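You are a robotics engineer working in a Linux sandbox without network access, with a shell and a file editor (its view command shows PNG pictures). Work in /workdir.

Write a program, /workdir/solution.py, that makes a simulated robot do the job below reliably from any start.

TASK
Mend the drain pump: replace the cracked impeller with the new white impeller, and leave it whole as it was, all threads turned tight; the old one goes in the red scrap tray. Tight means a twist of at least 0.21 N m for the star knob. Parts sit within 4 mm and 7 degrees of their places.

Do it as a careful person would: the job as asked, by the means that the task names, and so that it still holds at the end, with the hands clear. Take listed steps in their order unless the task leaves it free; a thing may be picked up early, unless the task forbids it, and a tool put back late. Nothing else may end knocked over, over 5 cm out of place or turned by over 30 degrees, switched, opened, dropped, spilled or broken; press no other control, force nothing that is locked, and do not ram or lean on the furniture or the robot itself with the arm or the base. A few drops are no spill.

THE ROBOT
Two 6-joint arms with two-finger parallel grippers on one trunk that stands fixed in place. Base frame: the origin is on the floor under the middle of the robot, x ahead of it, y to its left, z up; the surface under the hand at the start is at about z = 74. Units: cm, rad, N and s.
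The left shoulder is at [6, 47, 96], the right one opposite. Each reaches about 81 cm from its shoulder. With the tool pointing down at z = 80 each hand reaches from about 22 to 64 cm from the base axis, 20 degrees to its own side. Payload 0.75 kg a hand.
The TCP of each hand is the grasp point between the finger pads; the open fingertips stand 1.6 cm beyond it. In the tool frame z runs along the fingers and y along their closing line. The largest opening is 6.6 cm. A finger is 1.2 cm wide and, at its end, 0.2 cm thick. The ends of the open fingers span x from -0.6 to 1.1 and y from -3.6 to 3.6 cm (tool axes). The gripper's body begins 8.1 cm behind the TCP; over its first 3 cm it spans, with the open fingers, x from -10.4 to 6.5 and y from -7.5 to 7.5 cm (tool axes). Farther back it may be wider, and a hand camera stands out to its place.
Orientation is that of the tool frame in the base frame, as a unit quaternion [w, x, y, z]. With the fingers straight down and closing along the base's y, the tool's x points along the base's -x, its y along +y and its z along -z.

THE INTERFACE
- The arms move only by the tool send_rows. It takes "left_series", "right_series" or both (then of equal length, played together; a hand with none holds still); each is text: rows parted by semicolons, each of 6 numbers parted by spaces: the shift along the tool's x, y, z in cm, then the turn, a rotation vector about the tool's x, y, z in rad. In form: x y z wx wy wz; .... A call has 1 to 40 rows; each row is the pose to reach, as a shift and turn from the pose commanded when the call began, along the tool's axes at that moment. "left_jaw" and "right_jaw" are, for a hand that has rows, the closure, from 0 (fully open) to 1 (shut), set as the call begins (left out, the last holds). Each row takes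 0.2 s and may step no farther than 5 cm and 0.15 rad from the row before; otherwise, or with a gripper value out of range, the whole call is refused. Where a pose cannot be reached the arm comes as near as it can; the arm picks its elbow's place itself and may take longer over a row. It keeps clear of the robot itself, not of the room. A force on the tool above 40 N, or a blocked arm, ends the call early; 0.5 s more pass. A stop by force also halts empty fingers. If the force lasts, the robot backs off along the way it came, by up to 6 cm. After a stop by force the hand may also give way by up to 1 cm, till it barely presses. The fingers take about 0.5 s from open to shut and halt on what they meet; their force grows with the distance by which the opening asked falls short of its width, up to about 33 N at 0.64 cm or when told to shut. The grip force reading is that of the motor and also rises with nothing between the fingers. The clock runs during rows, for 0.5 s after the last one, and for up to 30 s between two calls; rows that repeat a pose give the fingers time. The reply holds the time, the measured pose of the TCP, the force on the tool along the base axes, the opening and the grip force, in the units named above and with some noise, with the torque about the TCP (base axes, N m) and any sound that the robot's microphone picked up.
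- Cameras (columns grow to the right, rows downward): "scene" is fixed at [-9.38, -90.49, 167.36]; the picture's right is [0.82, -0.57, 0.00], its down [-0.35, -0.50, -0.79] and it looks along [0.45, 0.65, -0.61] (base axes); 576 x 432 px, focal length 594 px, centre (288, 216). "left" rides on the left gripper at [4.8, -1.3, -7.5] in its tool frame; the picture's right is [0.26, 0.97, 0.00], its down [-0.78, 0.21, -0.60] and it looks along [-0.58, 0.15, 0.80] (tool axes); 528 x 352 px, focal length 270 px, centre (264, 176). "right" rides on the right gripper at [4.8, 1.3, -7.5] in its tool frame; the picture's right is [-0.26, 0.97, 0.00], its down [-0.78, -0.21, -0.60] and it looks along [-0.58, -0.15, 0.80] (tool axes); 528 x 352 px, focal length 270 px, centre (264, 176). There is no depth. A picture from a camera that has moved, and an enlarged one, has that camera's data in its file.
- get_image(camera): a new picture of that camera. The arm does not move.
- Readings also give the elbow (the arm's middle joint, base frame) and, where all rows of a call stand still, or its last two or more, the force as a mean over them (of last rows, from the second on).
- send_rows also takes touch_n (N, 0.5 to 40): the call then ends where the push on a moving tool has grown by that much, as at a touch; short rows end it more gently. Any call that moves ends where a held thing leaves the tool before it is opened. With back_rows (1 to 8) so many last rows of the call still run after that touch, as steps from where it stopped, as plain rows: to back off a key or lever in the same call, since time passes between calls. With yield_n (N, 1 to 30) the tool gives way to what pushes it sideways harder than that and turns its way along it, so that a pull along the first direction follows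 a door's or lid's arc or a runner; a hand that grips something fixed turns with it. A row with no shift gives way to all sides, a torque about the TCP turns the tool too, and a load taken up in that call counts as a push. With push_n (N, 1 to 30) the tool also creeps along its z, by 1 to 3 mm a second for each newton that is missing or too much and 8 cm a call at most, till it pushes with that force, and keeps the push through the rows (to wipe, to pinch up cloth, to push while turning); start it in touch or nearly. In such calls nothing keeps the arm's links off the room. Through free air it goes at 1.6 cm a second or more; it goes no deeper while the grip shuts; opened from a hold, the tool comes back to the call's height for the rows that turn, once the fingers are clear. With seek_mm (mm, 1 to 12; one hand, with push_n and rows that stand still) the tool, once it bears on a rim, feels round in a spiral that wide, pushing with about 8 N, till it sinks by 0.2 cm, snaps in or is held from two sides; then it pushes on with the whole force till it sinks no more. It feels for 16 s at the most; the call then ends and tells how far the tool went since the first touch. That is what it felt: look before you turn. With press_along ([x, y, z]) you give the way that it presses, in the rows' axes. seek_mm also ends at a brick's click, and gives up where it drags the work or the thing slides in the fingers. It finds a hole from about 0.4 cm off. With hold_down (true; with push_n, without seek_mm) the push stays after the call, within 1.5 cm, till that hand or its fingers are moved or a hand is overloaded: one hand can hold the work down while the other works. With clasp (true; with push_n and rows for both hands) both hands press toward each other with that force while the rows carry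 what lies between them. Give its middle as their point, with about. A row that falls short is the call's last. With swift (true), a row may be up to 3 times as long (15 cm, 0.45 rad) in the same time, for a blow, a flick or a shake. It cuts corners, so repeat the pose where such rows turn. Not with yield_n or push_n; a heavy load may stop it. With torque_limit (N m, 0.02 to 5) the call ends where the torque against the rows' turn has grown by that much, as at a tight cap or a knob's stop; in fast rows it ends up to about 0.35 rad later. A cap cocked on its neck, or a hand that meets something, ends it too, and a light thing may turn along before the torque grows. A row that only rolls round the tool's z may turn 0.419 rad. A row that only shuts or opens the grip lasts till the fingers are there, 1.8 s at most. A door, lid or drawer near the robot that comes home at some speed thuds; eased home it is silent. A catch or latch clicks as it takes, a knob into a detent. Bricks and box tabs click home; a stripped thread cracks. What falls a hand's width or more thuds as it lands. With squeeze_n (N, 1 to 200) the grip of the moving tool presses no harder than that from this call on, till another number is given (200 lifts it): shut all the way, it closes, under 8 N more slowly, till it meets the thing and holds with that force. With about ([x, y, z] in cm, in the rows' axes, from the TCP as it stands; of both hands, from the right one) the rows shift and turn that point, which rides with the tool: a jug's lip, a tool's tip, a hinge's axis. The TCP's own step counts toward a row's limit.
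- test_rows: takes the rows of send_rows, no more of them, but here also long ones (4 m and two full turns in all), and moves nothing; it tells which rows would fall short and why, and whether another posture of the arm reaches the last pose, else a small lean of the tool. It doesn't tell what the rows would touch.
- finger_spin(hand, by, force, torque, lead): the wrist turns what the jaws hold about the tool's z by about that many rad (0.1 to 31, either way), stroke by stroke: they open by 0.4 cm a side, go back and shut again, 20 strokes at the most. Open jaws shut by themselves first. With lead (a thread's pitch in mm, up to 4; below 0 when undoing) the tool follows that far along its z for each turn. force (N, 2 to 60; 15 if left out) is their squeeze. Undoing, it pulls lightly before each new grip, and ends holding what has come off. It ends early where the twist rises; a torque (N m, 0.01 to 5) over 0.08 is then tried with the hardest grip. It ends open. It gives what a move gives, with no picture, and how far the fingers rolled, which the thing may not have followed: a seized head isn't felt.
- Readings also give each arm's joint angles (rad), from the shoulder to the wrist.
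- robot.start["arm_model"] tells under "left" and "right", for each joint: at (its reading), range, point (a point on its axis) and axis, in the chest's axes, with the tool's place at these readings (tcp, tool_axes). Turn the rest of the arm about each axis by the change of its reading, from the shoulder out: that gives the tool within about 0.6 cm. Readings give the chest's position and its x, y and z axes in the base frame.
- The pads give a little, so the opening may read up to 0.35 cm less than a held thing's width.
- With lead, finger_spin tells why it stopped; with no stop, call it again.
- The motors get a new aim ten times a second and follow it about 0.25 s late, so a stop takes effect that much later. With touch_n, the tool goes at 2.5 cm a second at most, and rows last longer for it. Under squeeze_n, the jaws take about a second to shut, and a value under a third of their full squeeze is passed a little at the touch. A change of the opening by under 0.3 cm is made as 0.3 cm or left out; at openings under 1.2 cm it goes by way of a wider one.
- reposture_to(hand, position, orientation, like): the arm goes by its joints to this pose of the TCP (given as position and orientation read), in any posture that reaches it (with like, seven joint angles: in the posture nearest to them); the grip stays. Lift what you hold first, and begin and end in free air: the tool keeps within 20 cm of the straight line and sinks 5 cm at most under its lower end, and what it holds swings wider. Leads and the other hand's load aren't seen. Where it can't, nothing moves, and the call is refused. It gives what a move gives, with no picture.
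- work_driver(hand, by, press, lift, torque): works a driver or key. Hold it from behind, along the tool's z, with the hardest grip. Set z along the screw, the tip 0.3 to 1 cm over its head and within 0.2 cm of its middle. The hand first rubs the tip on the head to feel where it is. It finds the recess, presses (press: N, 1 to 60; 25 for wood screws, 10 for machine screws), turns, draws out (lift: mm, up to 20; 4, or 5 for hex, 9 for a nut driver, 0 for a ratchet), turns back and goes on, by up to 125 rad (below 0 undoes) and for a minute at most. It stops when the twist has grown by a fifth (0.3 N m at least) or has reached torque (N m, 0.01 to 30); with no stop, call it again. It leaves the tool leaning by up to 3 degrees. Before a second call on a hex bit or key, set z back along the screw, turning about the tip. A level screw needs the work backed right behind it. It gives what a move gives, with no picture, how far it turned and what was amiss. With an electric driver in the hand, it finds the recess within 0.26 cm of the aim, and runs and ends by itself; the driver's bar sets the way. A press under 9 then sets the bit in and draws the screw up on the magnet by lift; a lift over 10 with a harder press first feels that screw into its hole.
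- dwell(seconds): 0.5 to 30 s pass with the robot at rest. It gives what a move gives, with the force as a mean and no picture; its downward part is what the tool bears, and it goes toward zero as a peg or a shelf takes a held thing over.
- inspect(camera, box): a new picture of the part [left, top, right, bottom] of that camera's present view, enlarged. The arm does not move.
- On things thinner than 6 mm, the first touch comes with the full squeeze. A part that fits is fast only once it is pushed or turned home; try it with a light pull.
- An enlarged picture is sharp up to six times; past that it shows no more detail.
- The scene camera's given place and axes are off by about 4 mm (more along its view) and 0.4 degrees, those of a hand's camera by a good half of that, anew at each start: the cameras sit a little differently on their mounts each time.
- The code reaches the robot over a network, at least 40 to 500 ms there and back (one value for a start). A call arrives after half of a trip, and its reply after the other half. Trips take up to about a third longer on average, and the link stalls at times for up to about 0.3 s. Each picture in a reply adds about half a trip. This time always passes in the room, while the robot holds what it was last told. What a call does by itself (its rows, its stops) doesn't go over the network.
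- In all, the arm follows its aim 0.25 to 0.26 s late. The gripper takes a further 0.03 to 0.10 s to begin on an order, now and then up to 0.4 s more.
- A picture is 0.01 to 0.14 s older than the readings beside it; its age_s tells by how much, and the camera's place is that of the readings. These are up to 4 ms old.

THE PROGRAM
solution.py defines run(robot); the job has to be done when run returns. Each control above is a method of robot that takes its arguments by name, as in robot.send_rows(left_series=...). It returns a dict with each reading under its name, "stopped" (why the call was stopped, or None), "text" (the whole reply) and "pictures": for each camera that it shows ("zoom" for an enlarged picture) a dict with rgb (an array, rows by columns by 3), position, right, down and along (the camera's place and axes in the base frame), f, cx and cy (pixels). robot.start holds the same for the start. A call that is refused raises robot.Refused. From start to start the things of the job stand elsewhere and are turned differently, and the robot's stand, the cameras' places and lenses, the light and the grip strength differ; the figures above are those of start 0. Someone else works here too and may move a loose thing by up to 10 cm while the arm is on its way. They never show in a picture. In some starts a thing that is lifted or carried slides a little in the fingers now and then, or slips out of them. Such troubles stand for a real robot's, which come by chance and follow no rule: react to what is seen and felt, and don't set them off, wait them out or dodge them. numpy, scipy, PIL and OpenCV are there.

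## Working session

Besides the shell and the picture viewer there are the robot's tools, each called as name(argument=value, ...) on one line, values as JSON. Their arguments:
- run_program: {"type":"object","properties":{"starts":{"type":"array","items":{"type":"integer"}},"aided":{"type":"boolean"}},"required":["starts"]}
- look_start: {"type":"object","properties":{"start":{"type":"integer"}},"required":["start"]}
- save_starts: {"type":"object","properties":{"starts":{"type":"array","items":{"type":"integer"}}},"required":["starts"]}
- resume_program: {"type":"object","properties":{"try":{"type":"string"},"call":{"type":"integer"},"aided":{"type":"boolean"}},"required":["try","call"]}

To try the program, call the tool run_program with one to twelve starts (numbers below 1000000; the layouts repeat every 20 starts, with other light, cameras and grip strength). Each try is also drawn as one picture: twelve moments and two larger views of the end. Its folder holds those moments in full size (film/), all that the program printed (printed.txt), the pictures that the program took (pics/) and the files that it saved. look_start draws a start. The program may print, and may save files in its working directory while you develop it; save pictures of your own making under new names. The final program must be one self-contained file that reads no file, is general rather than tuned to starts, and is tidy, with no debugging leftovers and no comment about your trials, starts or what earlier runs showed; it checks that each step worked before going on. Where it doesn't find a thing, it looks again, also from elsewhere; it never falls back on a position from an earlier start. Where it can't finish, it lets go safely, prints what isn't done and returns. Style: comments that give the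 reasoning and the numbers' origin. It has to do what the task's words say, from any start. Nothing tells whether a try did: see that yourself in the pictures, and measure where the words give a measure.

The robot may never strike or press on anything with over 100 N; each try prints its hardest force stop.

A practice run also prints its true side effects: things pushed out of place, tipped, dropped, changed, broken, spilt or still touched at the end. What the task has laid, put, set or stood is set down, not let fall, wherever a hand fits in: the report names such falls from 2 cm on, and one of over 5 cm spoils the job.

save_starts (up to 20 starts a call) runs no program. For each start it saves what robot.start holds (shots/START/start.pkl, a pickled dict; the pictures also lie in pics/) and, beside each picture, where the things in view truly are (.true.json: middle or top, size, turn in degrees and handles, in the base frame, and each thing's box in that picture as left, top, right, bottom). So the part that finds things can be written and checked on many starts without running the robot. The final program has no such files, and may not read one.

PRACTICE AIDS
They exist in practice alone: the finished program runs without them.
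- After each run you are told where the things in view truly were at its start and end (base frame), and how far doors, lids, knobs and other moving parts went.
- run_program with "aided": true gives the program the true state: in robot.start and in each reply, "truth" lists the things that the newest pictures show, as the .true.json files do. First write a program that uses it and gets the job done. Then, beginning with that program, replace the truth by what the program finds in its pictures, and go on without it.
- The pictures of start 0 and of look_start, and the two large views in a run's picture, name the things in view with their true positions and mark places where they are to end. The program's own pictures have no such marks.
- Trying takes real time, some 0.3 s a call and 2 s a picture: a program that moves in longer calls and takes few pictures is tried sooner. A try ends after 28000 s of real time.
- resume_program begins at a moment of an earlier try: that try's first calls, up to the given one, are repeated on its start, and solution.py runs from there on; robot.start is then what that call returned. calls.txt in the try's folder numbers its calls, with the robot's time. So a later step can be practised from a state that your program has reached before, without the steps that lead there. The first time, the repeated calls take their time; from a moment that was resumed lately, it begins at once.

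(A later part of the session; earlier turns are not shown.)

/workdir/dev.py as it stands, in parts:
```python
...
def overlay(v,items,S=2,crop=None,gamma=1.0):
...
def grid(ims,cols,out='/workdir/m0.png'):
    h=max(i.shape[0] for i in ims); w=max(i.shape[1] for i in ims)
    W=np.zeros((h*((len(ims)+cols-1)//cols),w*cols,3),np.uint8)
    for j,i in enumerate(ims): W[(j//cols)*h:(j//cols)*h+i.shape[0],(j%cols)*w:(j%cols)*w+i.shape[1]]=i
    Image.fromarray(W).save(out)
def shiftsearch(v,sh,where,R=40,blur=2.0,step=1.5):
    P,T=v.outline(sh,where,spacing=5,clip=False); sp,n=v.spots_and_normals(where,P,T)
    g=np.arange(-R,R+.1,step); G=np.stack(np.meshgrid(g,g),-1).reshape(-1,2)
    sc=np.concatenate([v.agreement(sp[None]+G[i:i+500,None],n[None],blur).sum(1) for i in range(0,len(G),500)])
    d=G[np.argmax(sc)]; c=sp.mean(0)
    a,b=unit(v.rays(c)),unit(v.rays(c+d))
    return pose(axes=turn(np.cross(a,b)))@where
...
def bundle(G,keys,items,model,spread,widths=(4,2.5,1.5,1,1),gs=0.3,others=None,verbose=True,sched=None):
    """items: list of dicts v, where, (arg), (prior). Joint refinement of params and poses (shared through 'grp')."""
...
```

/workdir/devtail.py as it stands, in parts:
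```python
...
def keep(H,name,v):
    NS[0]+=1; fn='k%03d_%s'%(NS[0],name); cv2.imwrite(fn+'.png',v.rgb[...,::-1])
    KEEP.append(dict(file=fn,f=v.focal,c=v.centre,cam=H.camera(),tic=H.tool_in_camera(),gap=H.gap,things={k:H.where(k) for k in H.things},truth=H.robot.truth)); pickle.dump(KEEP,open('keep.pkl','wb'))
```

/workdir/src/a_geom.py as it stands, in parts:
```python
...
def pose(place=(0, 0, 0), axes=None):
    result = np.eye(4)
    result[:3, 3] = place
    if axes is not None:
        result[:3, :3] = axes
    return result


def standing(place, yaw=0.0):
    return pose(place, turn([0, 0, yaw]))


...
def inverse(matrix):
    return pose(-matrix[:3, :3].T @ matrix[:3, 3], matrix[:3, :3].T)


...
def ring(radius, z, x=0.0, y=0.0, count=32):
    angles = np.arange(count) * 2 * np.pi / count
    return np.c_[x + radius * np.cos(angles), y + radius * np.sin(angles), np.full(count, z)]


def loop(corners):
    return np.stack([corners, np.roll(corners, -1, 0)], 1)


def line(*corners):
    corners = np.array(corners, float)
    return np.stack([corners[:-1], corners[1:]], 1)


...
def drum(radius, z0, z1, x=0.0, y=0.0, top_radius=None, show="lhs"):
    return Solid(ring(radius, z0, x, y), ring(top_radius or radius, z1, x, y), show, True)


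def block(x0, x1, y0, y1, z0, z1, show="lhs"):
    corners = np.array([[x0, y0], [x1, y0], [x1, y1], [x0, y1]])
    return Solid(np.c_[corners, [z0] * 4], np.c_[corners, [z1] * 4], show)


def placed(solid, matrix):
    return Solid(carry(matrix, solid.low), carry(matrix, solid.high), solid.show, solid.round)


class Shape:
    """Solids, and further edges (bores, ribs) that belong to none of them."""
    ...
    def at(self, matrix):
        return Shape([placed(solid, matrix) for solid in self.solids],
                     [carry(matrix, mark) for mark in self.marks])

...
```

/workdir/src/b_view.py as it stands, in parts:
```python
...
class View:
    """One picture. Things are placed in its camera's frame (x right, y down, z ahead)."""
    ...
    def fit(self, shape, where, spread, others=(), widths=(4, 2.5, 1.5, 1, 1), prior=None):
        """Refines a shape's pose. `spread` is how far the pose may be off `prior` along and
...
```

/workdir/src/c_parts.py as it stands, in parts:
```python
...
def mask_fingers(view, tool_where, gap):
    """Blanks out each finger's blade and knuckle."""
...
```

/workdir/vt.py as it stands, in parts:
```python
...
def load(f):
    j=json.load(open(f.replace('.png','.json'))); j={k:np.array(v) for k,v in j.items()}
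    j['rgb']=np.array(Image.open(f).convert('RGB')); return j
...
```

View /workdir/m0.png

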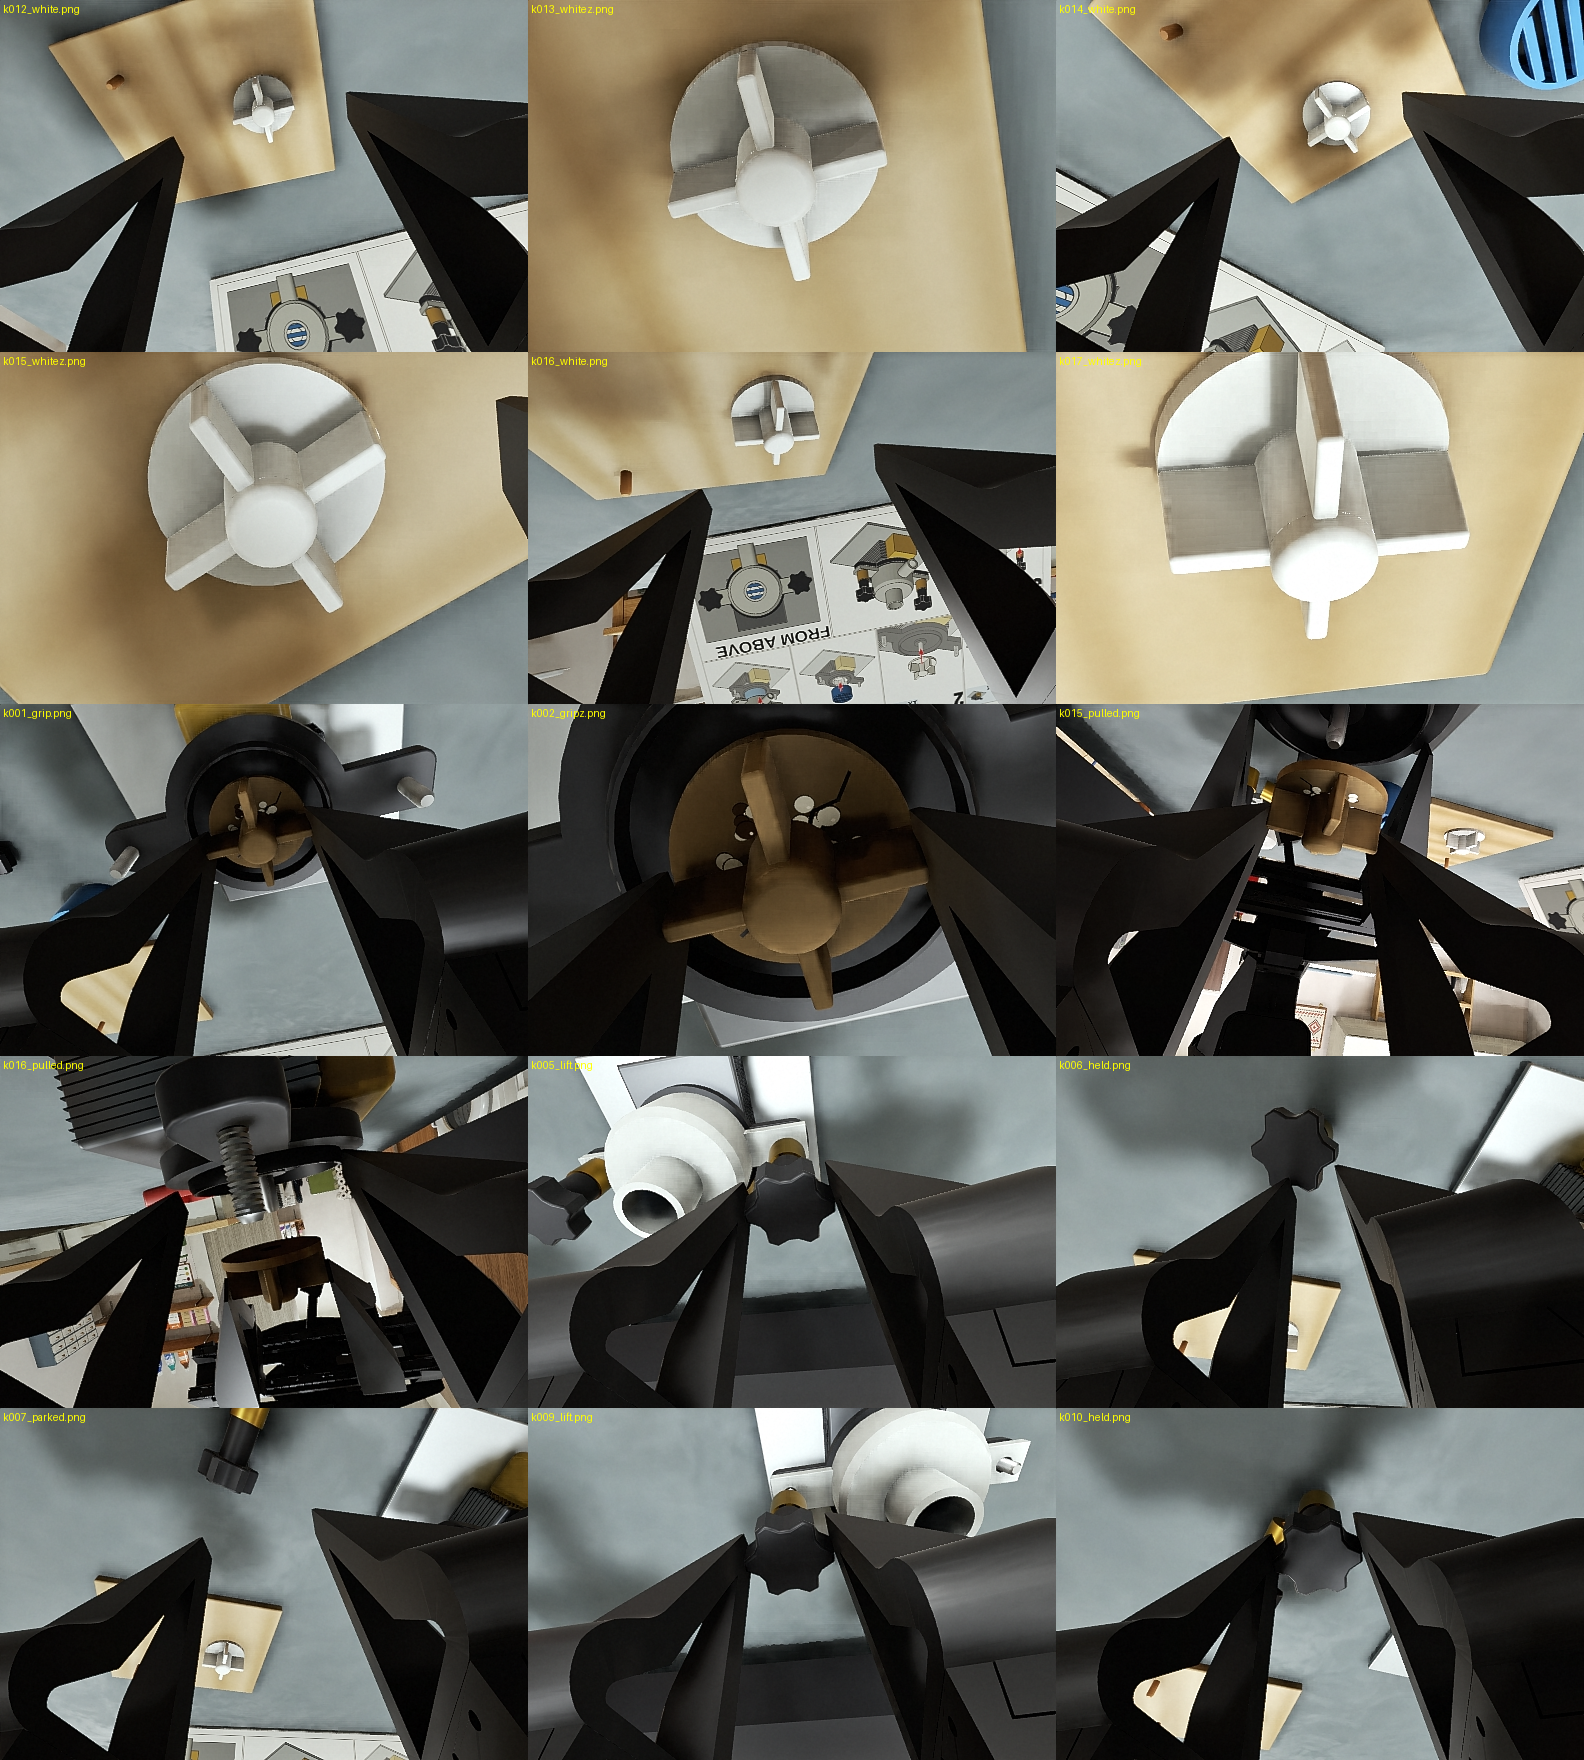

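```bash
cd /workdir && export OMP_NUM_THREADS=1 OPENBLAS_NUM_THREADS=1 && cat > g6.py <<'EOF'
from dev import *
def loadkeep(run):
    out={}
    for k in pickle.load(open(f'/workdir/runs/{run}/keep.pkl','rb')):
        rgb=np.array(Image.open(f'/workdir/runs/{run}/{k["file"]}.png').convert('RGB'))
        v=View(dict(rgb=rgb,f=k['f'],cx=k['c'][0],cy=k['c'][1],right=[1,0,0],down=[0,1,0],along=[0,0,1],position=[0,0,0]))
        mask_fingers(v,k['tic'],k['gap']); k['v']=v; out[k['file']]=k
    return out
def arc(r,a0,a1,x=0,y=0,n=5):
    a=np.linspace(a0,a1,n); return np.c_[x+r*np.cos(a),y+r*np.sin(a)]
def flange(G,z):
    w,L,c,R=G['aw'],G['aL'],G['ac'],G['fr']; a=np.arccos(w/R)
    half=np.vstack([arc(R,-a,a,n=15),arc(c,0,np.pi/2,w-c,L-c),arc(c,np.pi/2,np.pi,c-w,L-c)])
    p=np.vstack([half,-half]); return np.c_[p,np.full(len(p),z)]
def motor(G):
    return Shape([block(-5.78, 5.78, -7.48, 7.48, 0, 0.58, "h"),
               block(-2.17, 5.0, -3.23, 3.23, 0.6, 3.7, "ls"),
               block(-4.55, -2.17, -2.1, 2.1, 0.9, 3.75, "h"),
               drum(G['fr'], G['f0'], 5.3,show='s'),
               block(-0.85, 0.85, -6.5, 6.5, G['f0'], 5.3,'')]+[drum(G['sr'],5.3,G['st'],y=y,show='hs') for y in (-5.7,5.7)]+[drum(G['ro'],5.3,G['rt'])],
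               [loop(flange(G,5.3)),loop(flange(G,G['f0'])),loop(ring(G['ri'],G['rt']))])
def guard(G):
    marks=[loop(ring(G['gi'],G['gh']))]
    for k in range(-2,3):
        for s in (-1,1):
            x=k*G['gp']+s*G['gw']; y=np.sqrt(G['gi']**2-x*x); marks.append(line([x,-y,G['gh']],[x,y,G['gh']]))
    return Shape([drum(G['gr'],0,G['gh'])],marks)
def imp(G):
    t,R=G['vt'],G['vr']
    vane=block(G['hr'],R,-t,t,G['dh'],G['vh'])
    return Shape([drum(G['dr'],0,G['dh']),drum(G['hr'],G['dh'],G['hh'])]+[placed(vane,standing([0,0,0],k*np.pi/2)) for k in range(4)])
G=dict(aw=.98,aL=6.7,ac=.6,fr=3.7,f0=4.47,sr=.3,st=7.0,ro=2.9,ri=2.68,rt=5.8,gi=2.25,gh=2.9,gp=.86,gw=.22,gr=2.55,vt=.14,vr=1.88,hr=.62,dh=.25,vh=1.8,hh=1.95,dr=1.9,iz=5.6)
if __name__=='__main__':
    K=loadkeep('015_start14'); K2=loadkeep('016_start14')
    def model(G,arg):
        if arg=='guard': return motor(G)+guard(G).at(pose([0,0,5.3]))
        if arg=='imp': return motor(G)+imp(G).at(pose([0,0,G['iz']]))
        if arg=='white': return imp(G)
    items=[]
    for f,k in K.items():
        for arg in ('guard','imp'):
            if f.split('_')[1] in (arg,arg+'z'): items.append(dict(v=k['v'],where=inverse(k['cam'])@k['things']['pump'],arg=arg,grp=(int(f[1:4])+1)//2))
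    for f,k in K2.items():
        if 'white' in f:
            t=[t for t in k['truth'] if 'white' in t['name']][0]; print(t)
            w=inverse(k['cam'])@standing([53,-30.5,t['foot_top_z'][0]])
            if f.endswith('white'): w0=k['v'].fit(imp(G),shiftsearch(k['v'],imp(G),w,R=30),[.3,.3,.3,.01,.01,.1]).where
            items.append(dict(v=k['v'],where=w0,arg='white',grp=100+int(f[1:4])//2))
    G=bundle(G,list(G),items,model,[.3,.3,.3,.02,.02,.03],widths=(5,4,3,2.5,2,1.5,1.5,1,1))
    pickle.dump(G,open('G3.pkl','wb'))
    grid([overlay(it['v'],[(model(G,it['arg']),it['where'])],S=1.5) for it in items[1::2]],3)
EOF
python3 g6.py
```

```text
{'name': 'white impeller', 'centre': [53.0, -30.5, 75.8], 'size': [3.8, 3.8, 2.0], 'yaw': -90.0, 'tilt': 0, 'foot_top_z': [74.8, 76.8]}
{'name': 'white impeller', 'centre': [53.0, -30.5, 75.8], 'size': [3.8, 3.8, 2.0], 'yaw': -90.0, 'tilt': 0, 'foot_top_z': [74.8, 76.8]}
{'name': 'white impeller', 'centre': [53.0, -30.5, 75.8], 'size': [3.8, 3.8, 2.0], 'yaw': -90.0, 'tilt': 0, 'foot_top_z': [74.8, 76.8]}
{'name': 'white impeller', 'centre': [53.0, -30.5, 75.8], 'size': [3.8, 3.8, 2.0], 'yaw': -90.0, 'tilt': 0, 'foot_top_z': [74.8, 76.8]}
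{'name': 'white impeller', 'centre': [53.0, -30.5, 75.8], 'size': [3.8, 3.8, 2.0], 'yaw': -90.0, 'tilt': 0, 'foot_top_z': [74.8, 76.8]}
{'name': 'white impeller', 'centre': [53.0, -30.5, 75.8], 'size': [3.8, 3.8, 2.0], 'yaw': -90.0, 'tilt': 0, 'foot_top_z': [74.8, 76.8]}
5 share 0.601 max step 0.117
4 share 0.765 max step 0.041
3 share 0.818 max step 0.020
2.5 share 0.821 max step 0.019
2 share 0.826 max step 0.022
1.5 share 0.834 max step 0.016
1.5 share 0.834 max step 0.013
1 share 0.840 max step 0.008
1 share 0.841 max step 0.008
aw=1.049, aL=6.763, ac=0.721, fr=3.709, f0=4.504, sr=0.297, st=6.885, ro=2.930, ri=2.749, rt=5.805, gi=2.241, gh=2.903, gp=0.798, gw=0.200, gr=2.555, vt=0.144, vr=1.889, hr=0.674, dh=0.295, vh=1.669, hh=1.878, dr=1.909, iz=5.638
```

View /workdir/m0.png

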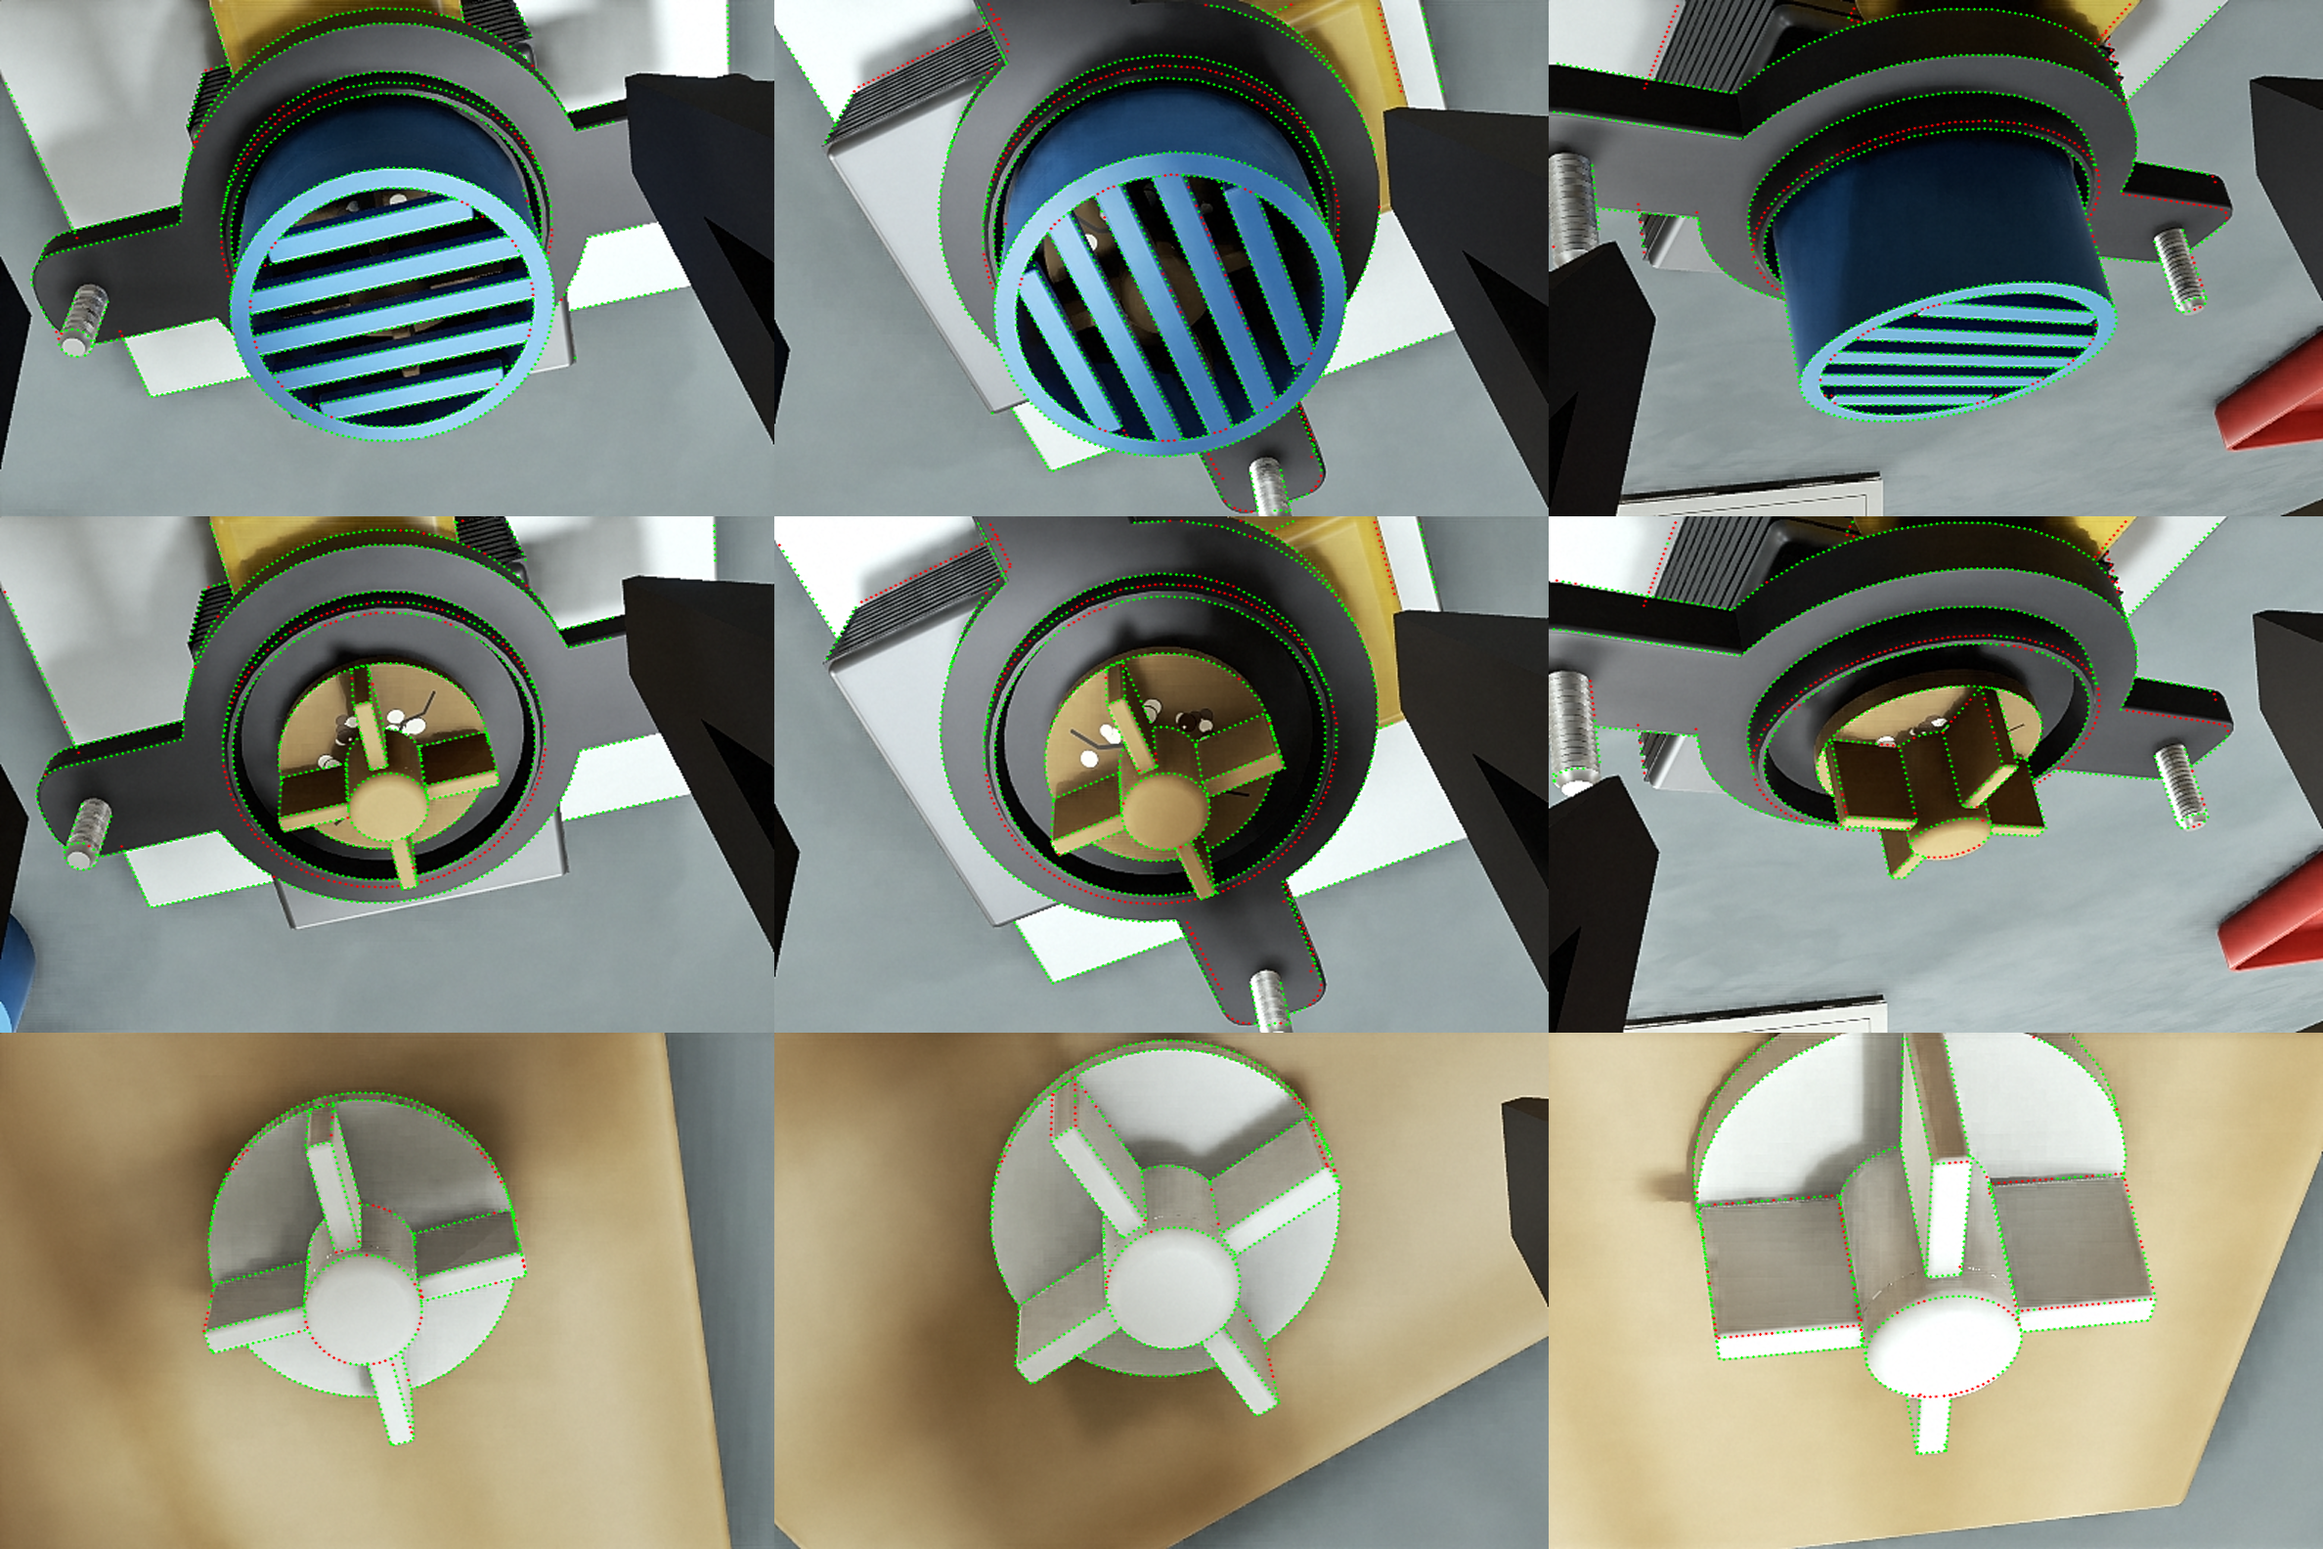

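```bash
cd /workdir && python3 - <<'EOF'
import pickle,json,glob,numpy as np
for s in range(20):
    T={}
    for f in glob.glob(f'shots/{s}/pics/*.true.json'):
        j=json.load(open(f))
        for t in (j if isinstance(j,list) else j.get('things',j)):
            if isinstance(t,dict): T[t['name']]=t
    S=pickle.load(open(f'shots/{s}/start.pkl','rb'))
    def g(n):
        for k,t in T.items():
            if n in k: return '%s %s y%s t%s'%(n,t.get('centre'),t.get('yaw'),t.get('tilt'))
        return n+' -'
    print(s,g('motor'),'|',g('white'),'|',g('tray'),'|',g('board'),'| R',np.round(S['right_position']),'L',np.round(S['left_position']))
print(T.keys()); print(S.keys())
EOF
cat runs/014_start14/printed.txt | head -30; sed -n 1,12p runs/014_start14/calls.txt
```

```text
0 motor [49.0, -9.0, 77.5] y-90.0 t0 | white [50.6, -42.1, 75.8] y-54.0 t0 | tray [53.0, 16.0, 75.2] y-90.0 t0 | board - | R [ 26. -12. 107.] L [ 33.  12. 103.]
1 motor [49.0, -9.0, 77.5] y-90.0 t0 | white [54.8, -41.1, 75.8] y92.0 t0 | tray [53.0, 16.0, 75.2] y-90.0 t0 | board [52.1, -35.0, 75.1] y-87.0 t0 | R [ 36. -22. 103.] L [ 34.   9. 100.]
2 motor [49.0, -9.0, 77.5] y-90.0 t0 | white [53.0, -30.5, 75.8] y-90.0 t0 | tray [53.0, 16.0, 75.2] y-90.0 t0 | board [53.0, -34.0, 75.1] y-90.0 t0 | R [ 36. -21. 103.] L [ 34.  11. 100.]
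3 motor [49.0, -9.0, 77.5] y-90.0 t0 | white [50.7, -35.8, 75.8] y-169.0 t0 | tray [53.0, 16.0, 75.2] y-90.0 t0 | board [53.0, -34.0, 75.1] y-90.0 t0 | R [ 39. -22. 100.] L [ 33.  13. 103.]
4 motor [49.0, -9.0, 77.5] y-90.0 t0 | white [46.5, -37.2, 75.8] y45.0 t0 | tray [53.0, 16.0, 75.2] y-90.0 t0 | board - | R [ 26. -12. 108.] L [ 33.  12. 105.]
5 motor [49.0, -19.0, 77.5] y-90.0 t0 | white [39.6, -45.7, 75.0] y-74.0 t0 | tray [53.0, 6.0, 75.2] y-90.0 t0 | board [56.0, -48.0, 75.1] y-82.0 t0 | R [ 38. -32. 107.] L [ 35.   5. 100.]
6 motor [49.0, -9.0, 77.5] y-90.0 t0 | white [46.1, -36.7, 75.7] y-78.0 t26 | tray [53.0, 16.0, 75.2] y-90.0 t0 | board - | R [ 26. -12. 109.] L [ 28.   7. 108.]
7 motor [49.0, -9.0, 77.5] y-90.0 t0 | white [53.0, -30.9, 75.8] y-91.0 t0 | tray [53.0, 16.0, 75.2] y-90.0 t0 | board - | R [ 31. -18. 111.] L [ 28.   7. 107.]
8 motor [49.0, -19.0, 77.5] y-90.0 t0 | white [50.7, -48.3, 75.8] y-166.0 t0 | tray [53.0, 6.0, 75.2] y-90.0 t0 | board [52.1, -46.7, 75.1] y-95.0 t0 | R [ 33. -26. 108.] L [ 28.   7. 104.]
9 motor [49.0, -9.0, 77.5] y-90.0 t0 | white [54.4, -40.5, 75.8] y70.0 t0 | tray [53.0, 16.0, 75.2] y-90.0 t0 | board [51.0, -38.1, 75.1] y-101.0 t0 | R [ 38. -18. 100.] L [ 33.  11. 100.]
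10 motor [49.0, -9.0, 77.5] y-90.0 t0 | white [53.0, -30.5, 75.8] y-90.0 t0 | tray [50.4, 20.2, 75.2] y-92.0 t0 | board [53.0, -34.0, 75.1] y-90.0 t0 | R [ 31. -17. 109.] L [40. 13. 97.]
11 motor [54.0, -14.0, 77.5] y-90.0 t0 | white [52.3, -40.9, 75.8] y-22.0 t0 | tray [58.0, 11.0, 75.2] y-90.0 t0 | board [58.0, -39.0, 75.1] y-90.0 t0 | R [ 34. -25. 106.] L [ 34.  10. 100.]
12 motor [49.0, -14.0, 77.5] y-90.0 t0 | white [53.1, -45.5, 75.8] y-71.0 t0 | tray [52.6, 15.1, 75.2] y-85.0 t0 | board [51.7, -41.3, 75.1] y-91.0 t0 | R [ 33. -26. 106.] L [ 28.   7. 105.]
13 motor [49.0, -19.0, 77.5] y-90.0 t0 | white [57.9, -46.7, 75.8] y-157.0 t0 | tray [53.0, 6.0, 75.2] y-90.0 t0 | board [53.0, -44.0, 75.1] y-90.0 t0 | R [ 43. -41. 105.] L [ 34.   7. 100.]
14 motor [49.0, -9.0, 77.5] y-90.0 t0 | white [53.0, -30.5, 75.8] y-90.0 t0 | tray [51.4, 20.8, 75.2] y-78.0 t0 | board [53.0, -34.0, 75.1] y-90.0 t0 | R [ 32. -14. 101.] L [ 32.  14. 100.]
15 motor [49.0, -9.0, 77.5] y-90.0 t0 | white [51.8, -38.6, 75.8] y-96.0 t0 | tray [53.0, 16.0, 75.2] y-90.0 t0 | board [50.8, -36.4, 75.1] y-80.0 t0 | R [ 31. -16. 110.] L [ 33.  13. 105.]
16 motor [49.0, -14.0, 77.5] y-90.0 t0 | white [53.0, -35.5, 75.8] y-90.0 t0 | tray [53.0, 11.0, 75.2] y-90.0 t0 | board [53.0, -39.0, 75.1] y-90.0 t0 | R [ 43. -33. 103.] L [ 34.   8. 104.]
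17 motor [49.0, -9.0, 77.5] y-90.0 t0 | white [50.7, -41.6, 75.8] y116.0 t0 | tray [53.0, 16.0, 75.2] y-90.0 t0 | board - | R [ 26. -12. 109.] L [ 34.  11. 100.]
18 motor [49.0, -14.0, 77.5] y-90.0 t0 | white [56.4, -45.3, 75.8] y106.0 t0 | tray [53.0, 11.0, 75.2] y-90.0 t0 | board [52.8, -40.6, 75.1] y-92.0 t0 | R [ 31. -17. 106.] L [ 35.   5. 100.]
19 motor [49.0, -14.0, 77.5] y-90.0 t0 | white [53.0, -35.5, 75.8] y-90.0 t0 | tray [53.0, 11.0, 75.2] y-90.0 t0 | board [53.0, -39.0, 75.1] y-90.0 t0 | R [ 34. -24. 109.] L [ 35.   6. 103.]
dict_keys(['pump motor', 'pump housing', 'white impeller', 'star knob', 'scrap', 'red scrap tray', 'spares board'])
dict_keys(['stopped', 'text', 'time', 'left_position', 'left_orientation', 'left_force', 'left_moment', 'left_finger_gap', 'left_gripper_force', 'left_joint angles', 'left_elbow', 'right_position', 'right_orientation', 'right_force', 'right_moment', 'right_finger_gap', 'right_gripper_force', 'right_joint angles', 'right_elbow', 'chest position', 'chest axes', 'pictures', 'arm_model'])
1 0.8 s reposture_to
2 5.1 s send_rows
3 5.2 s get_image
4 9.9 s send_rows
5 10.0 s get_image
6 16.5 s send_rows
7 16.6 s get_image
8 22.1 s send_rows
9 22.2 s get_image
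10 26.3 s send_rows
11 26.4 s get_image
12 28.3 s send_rows
```

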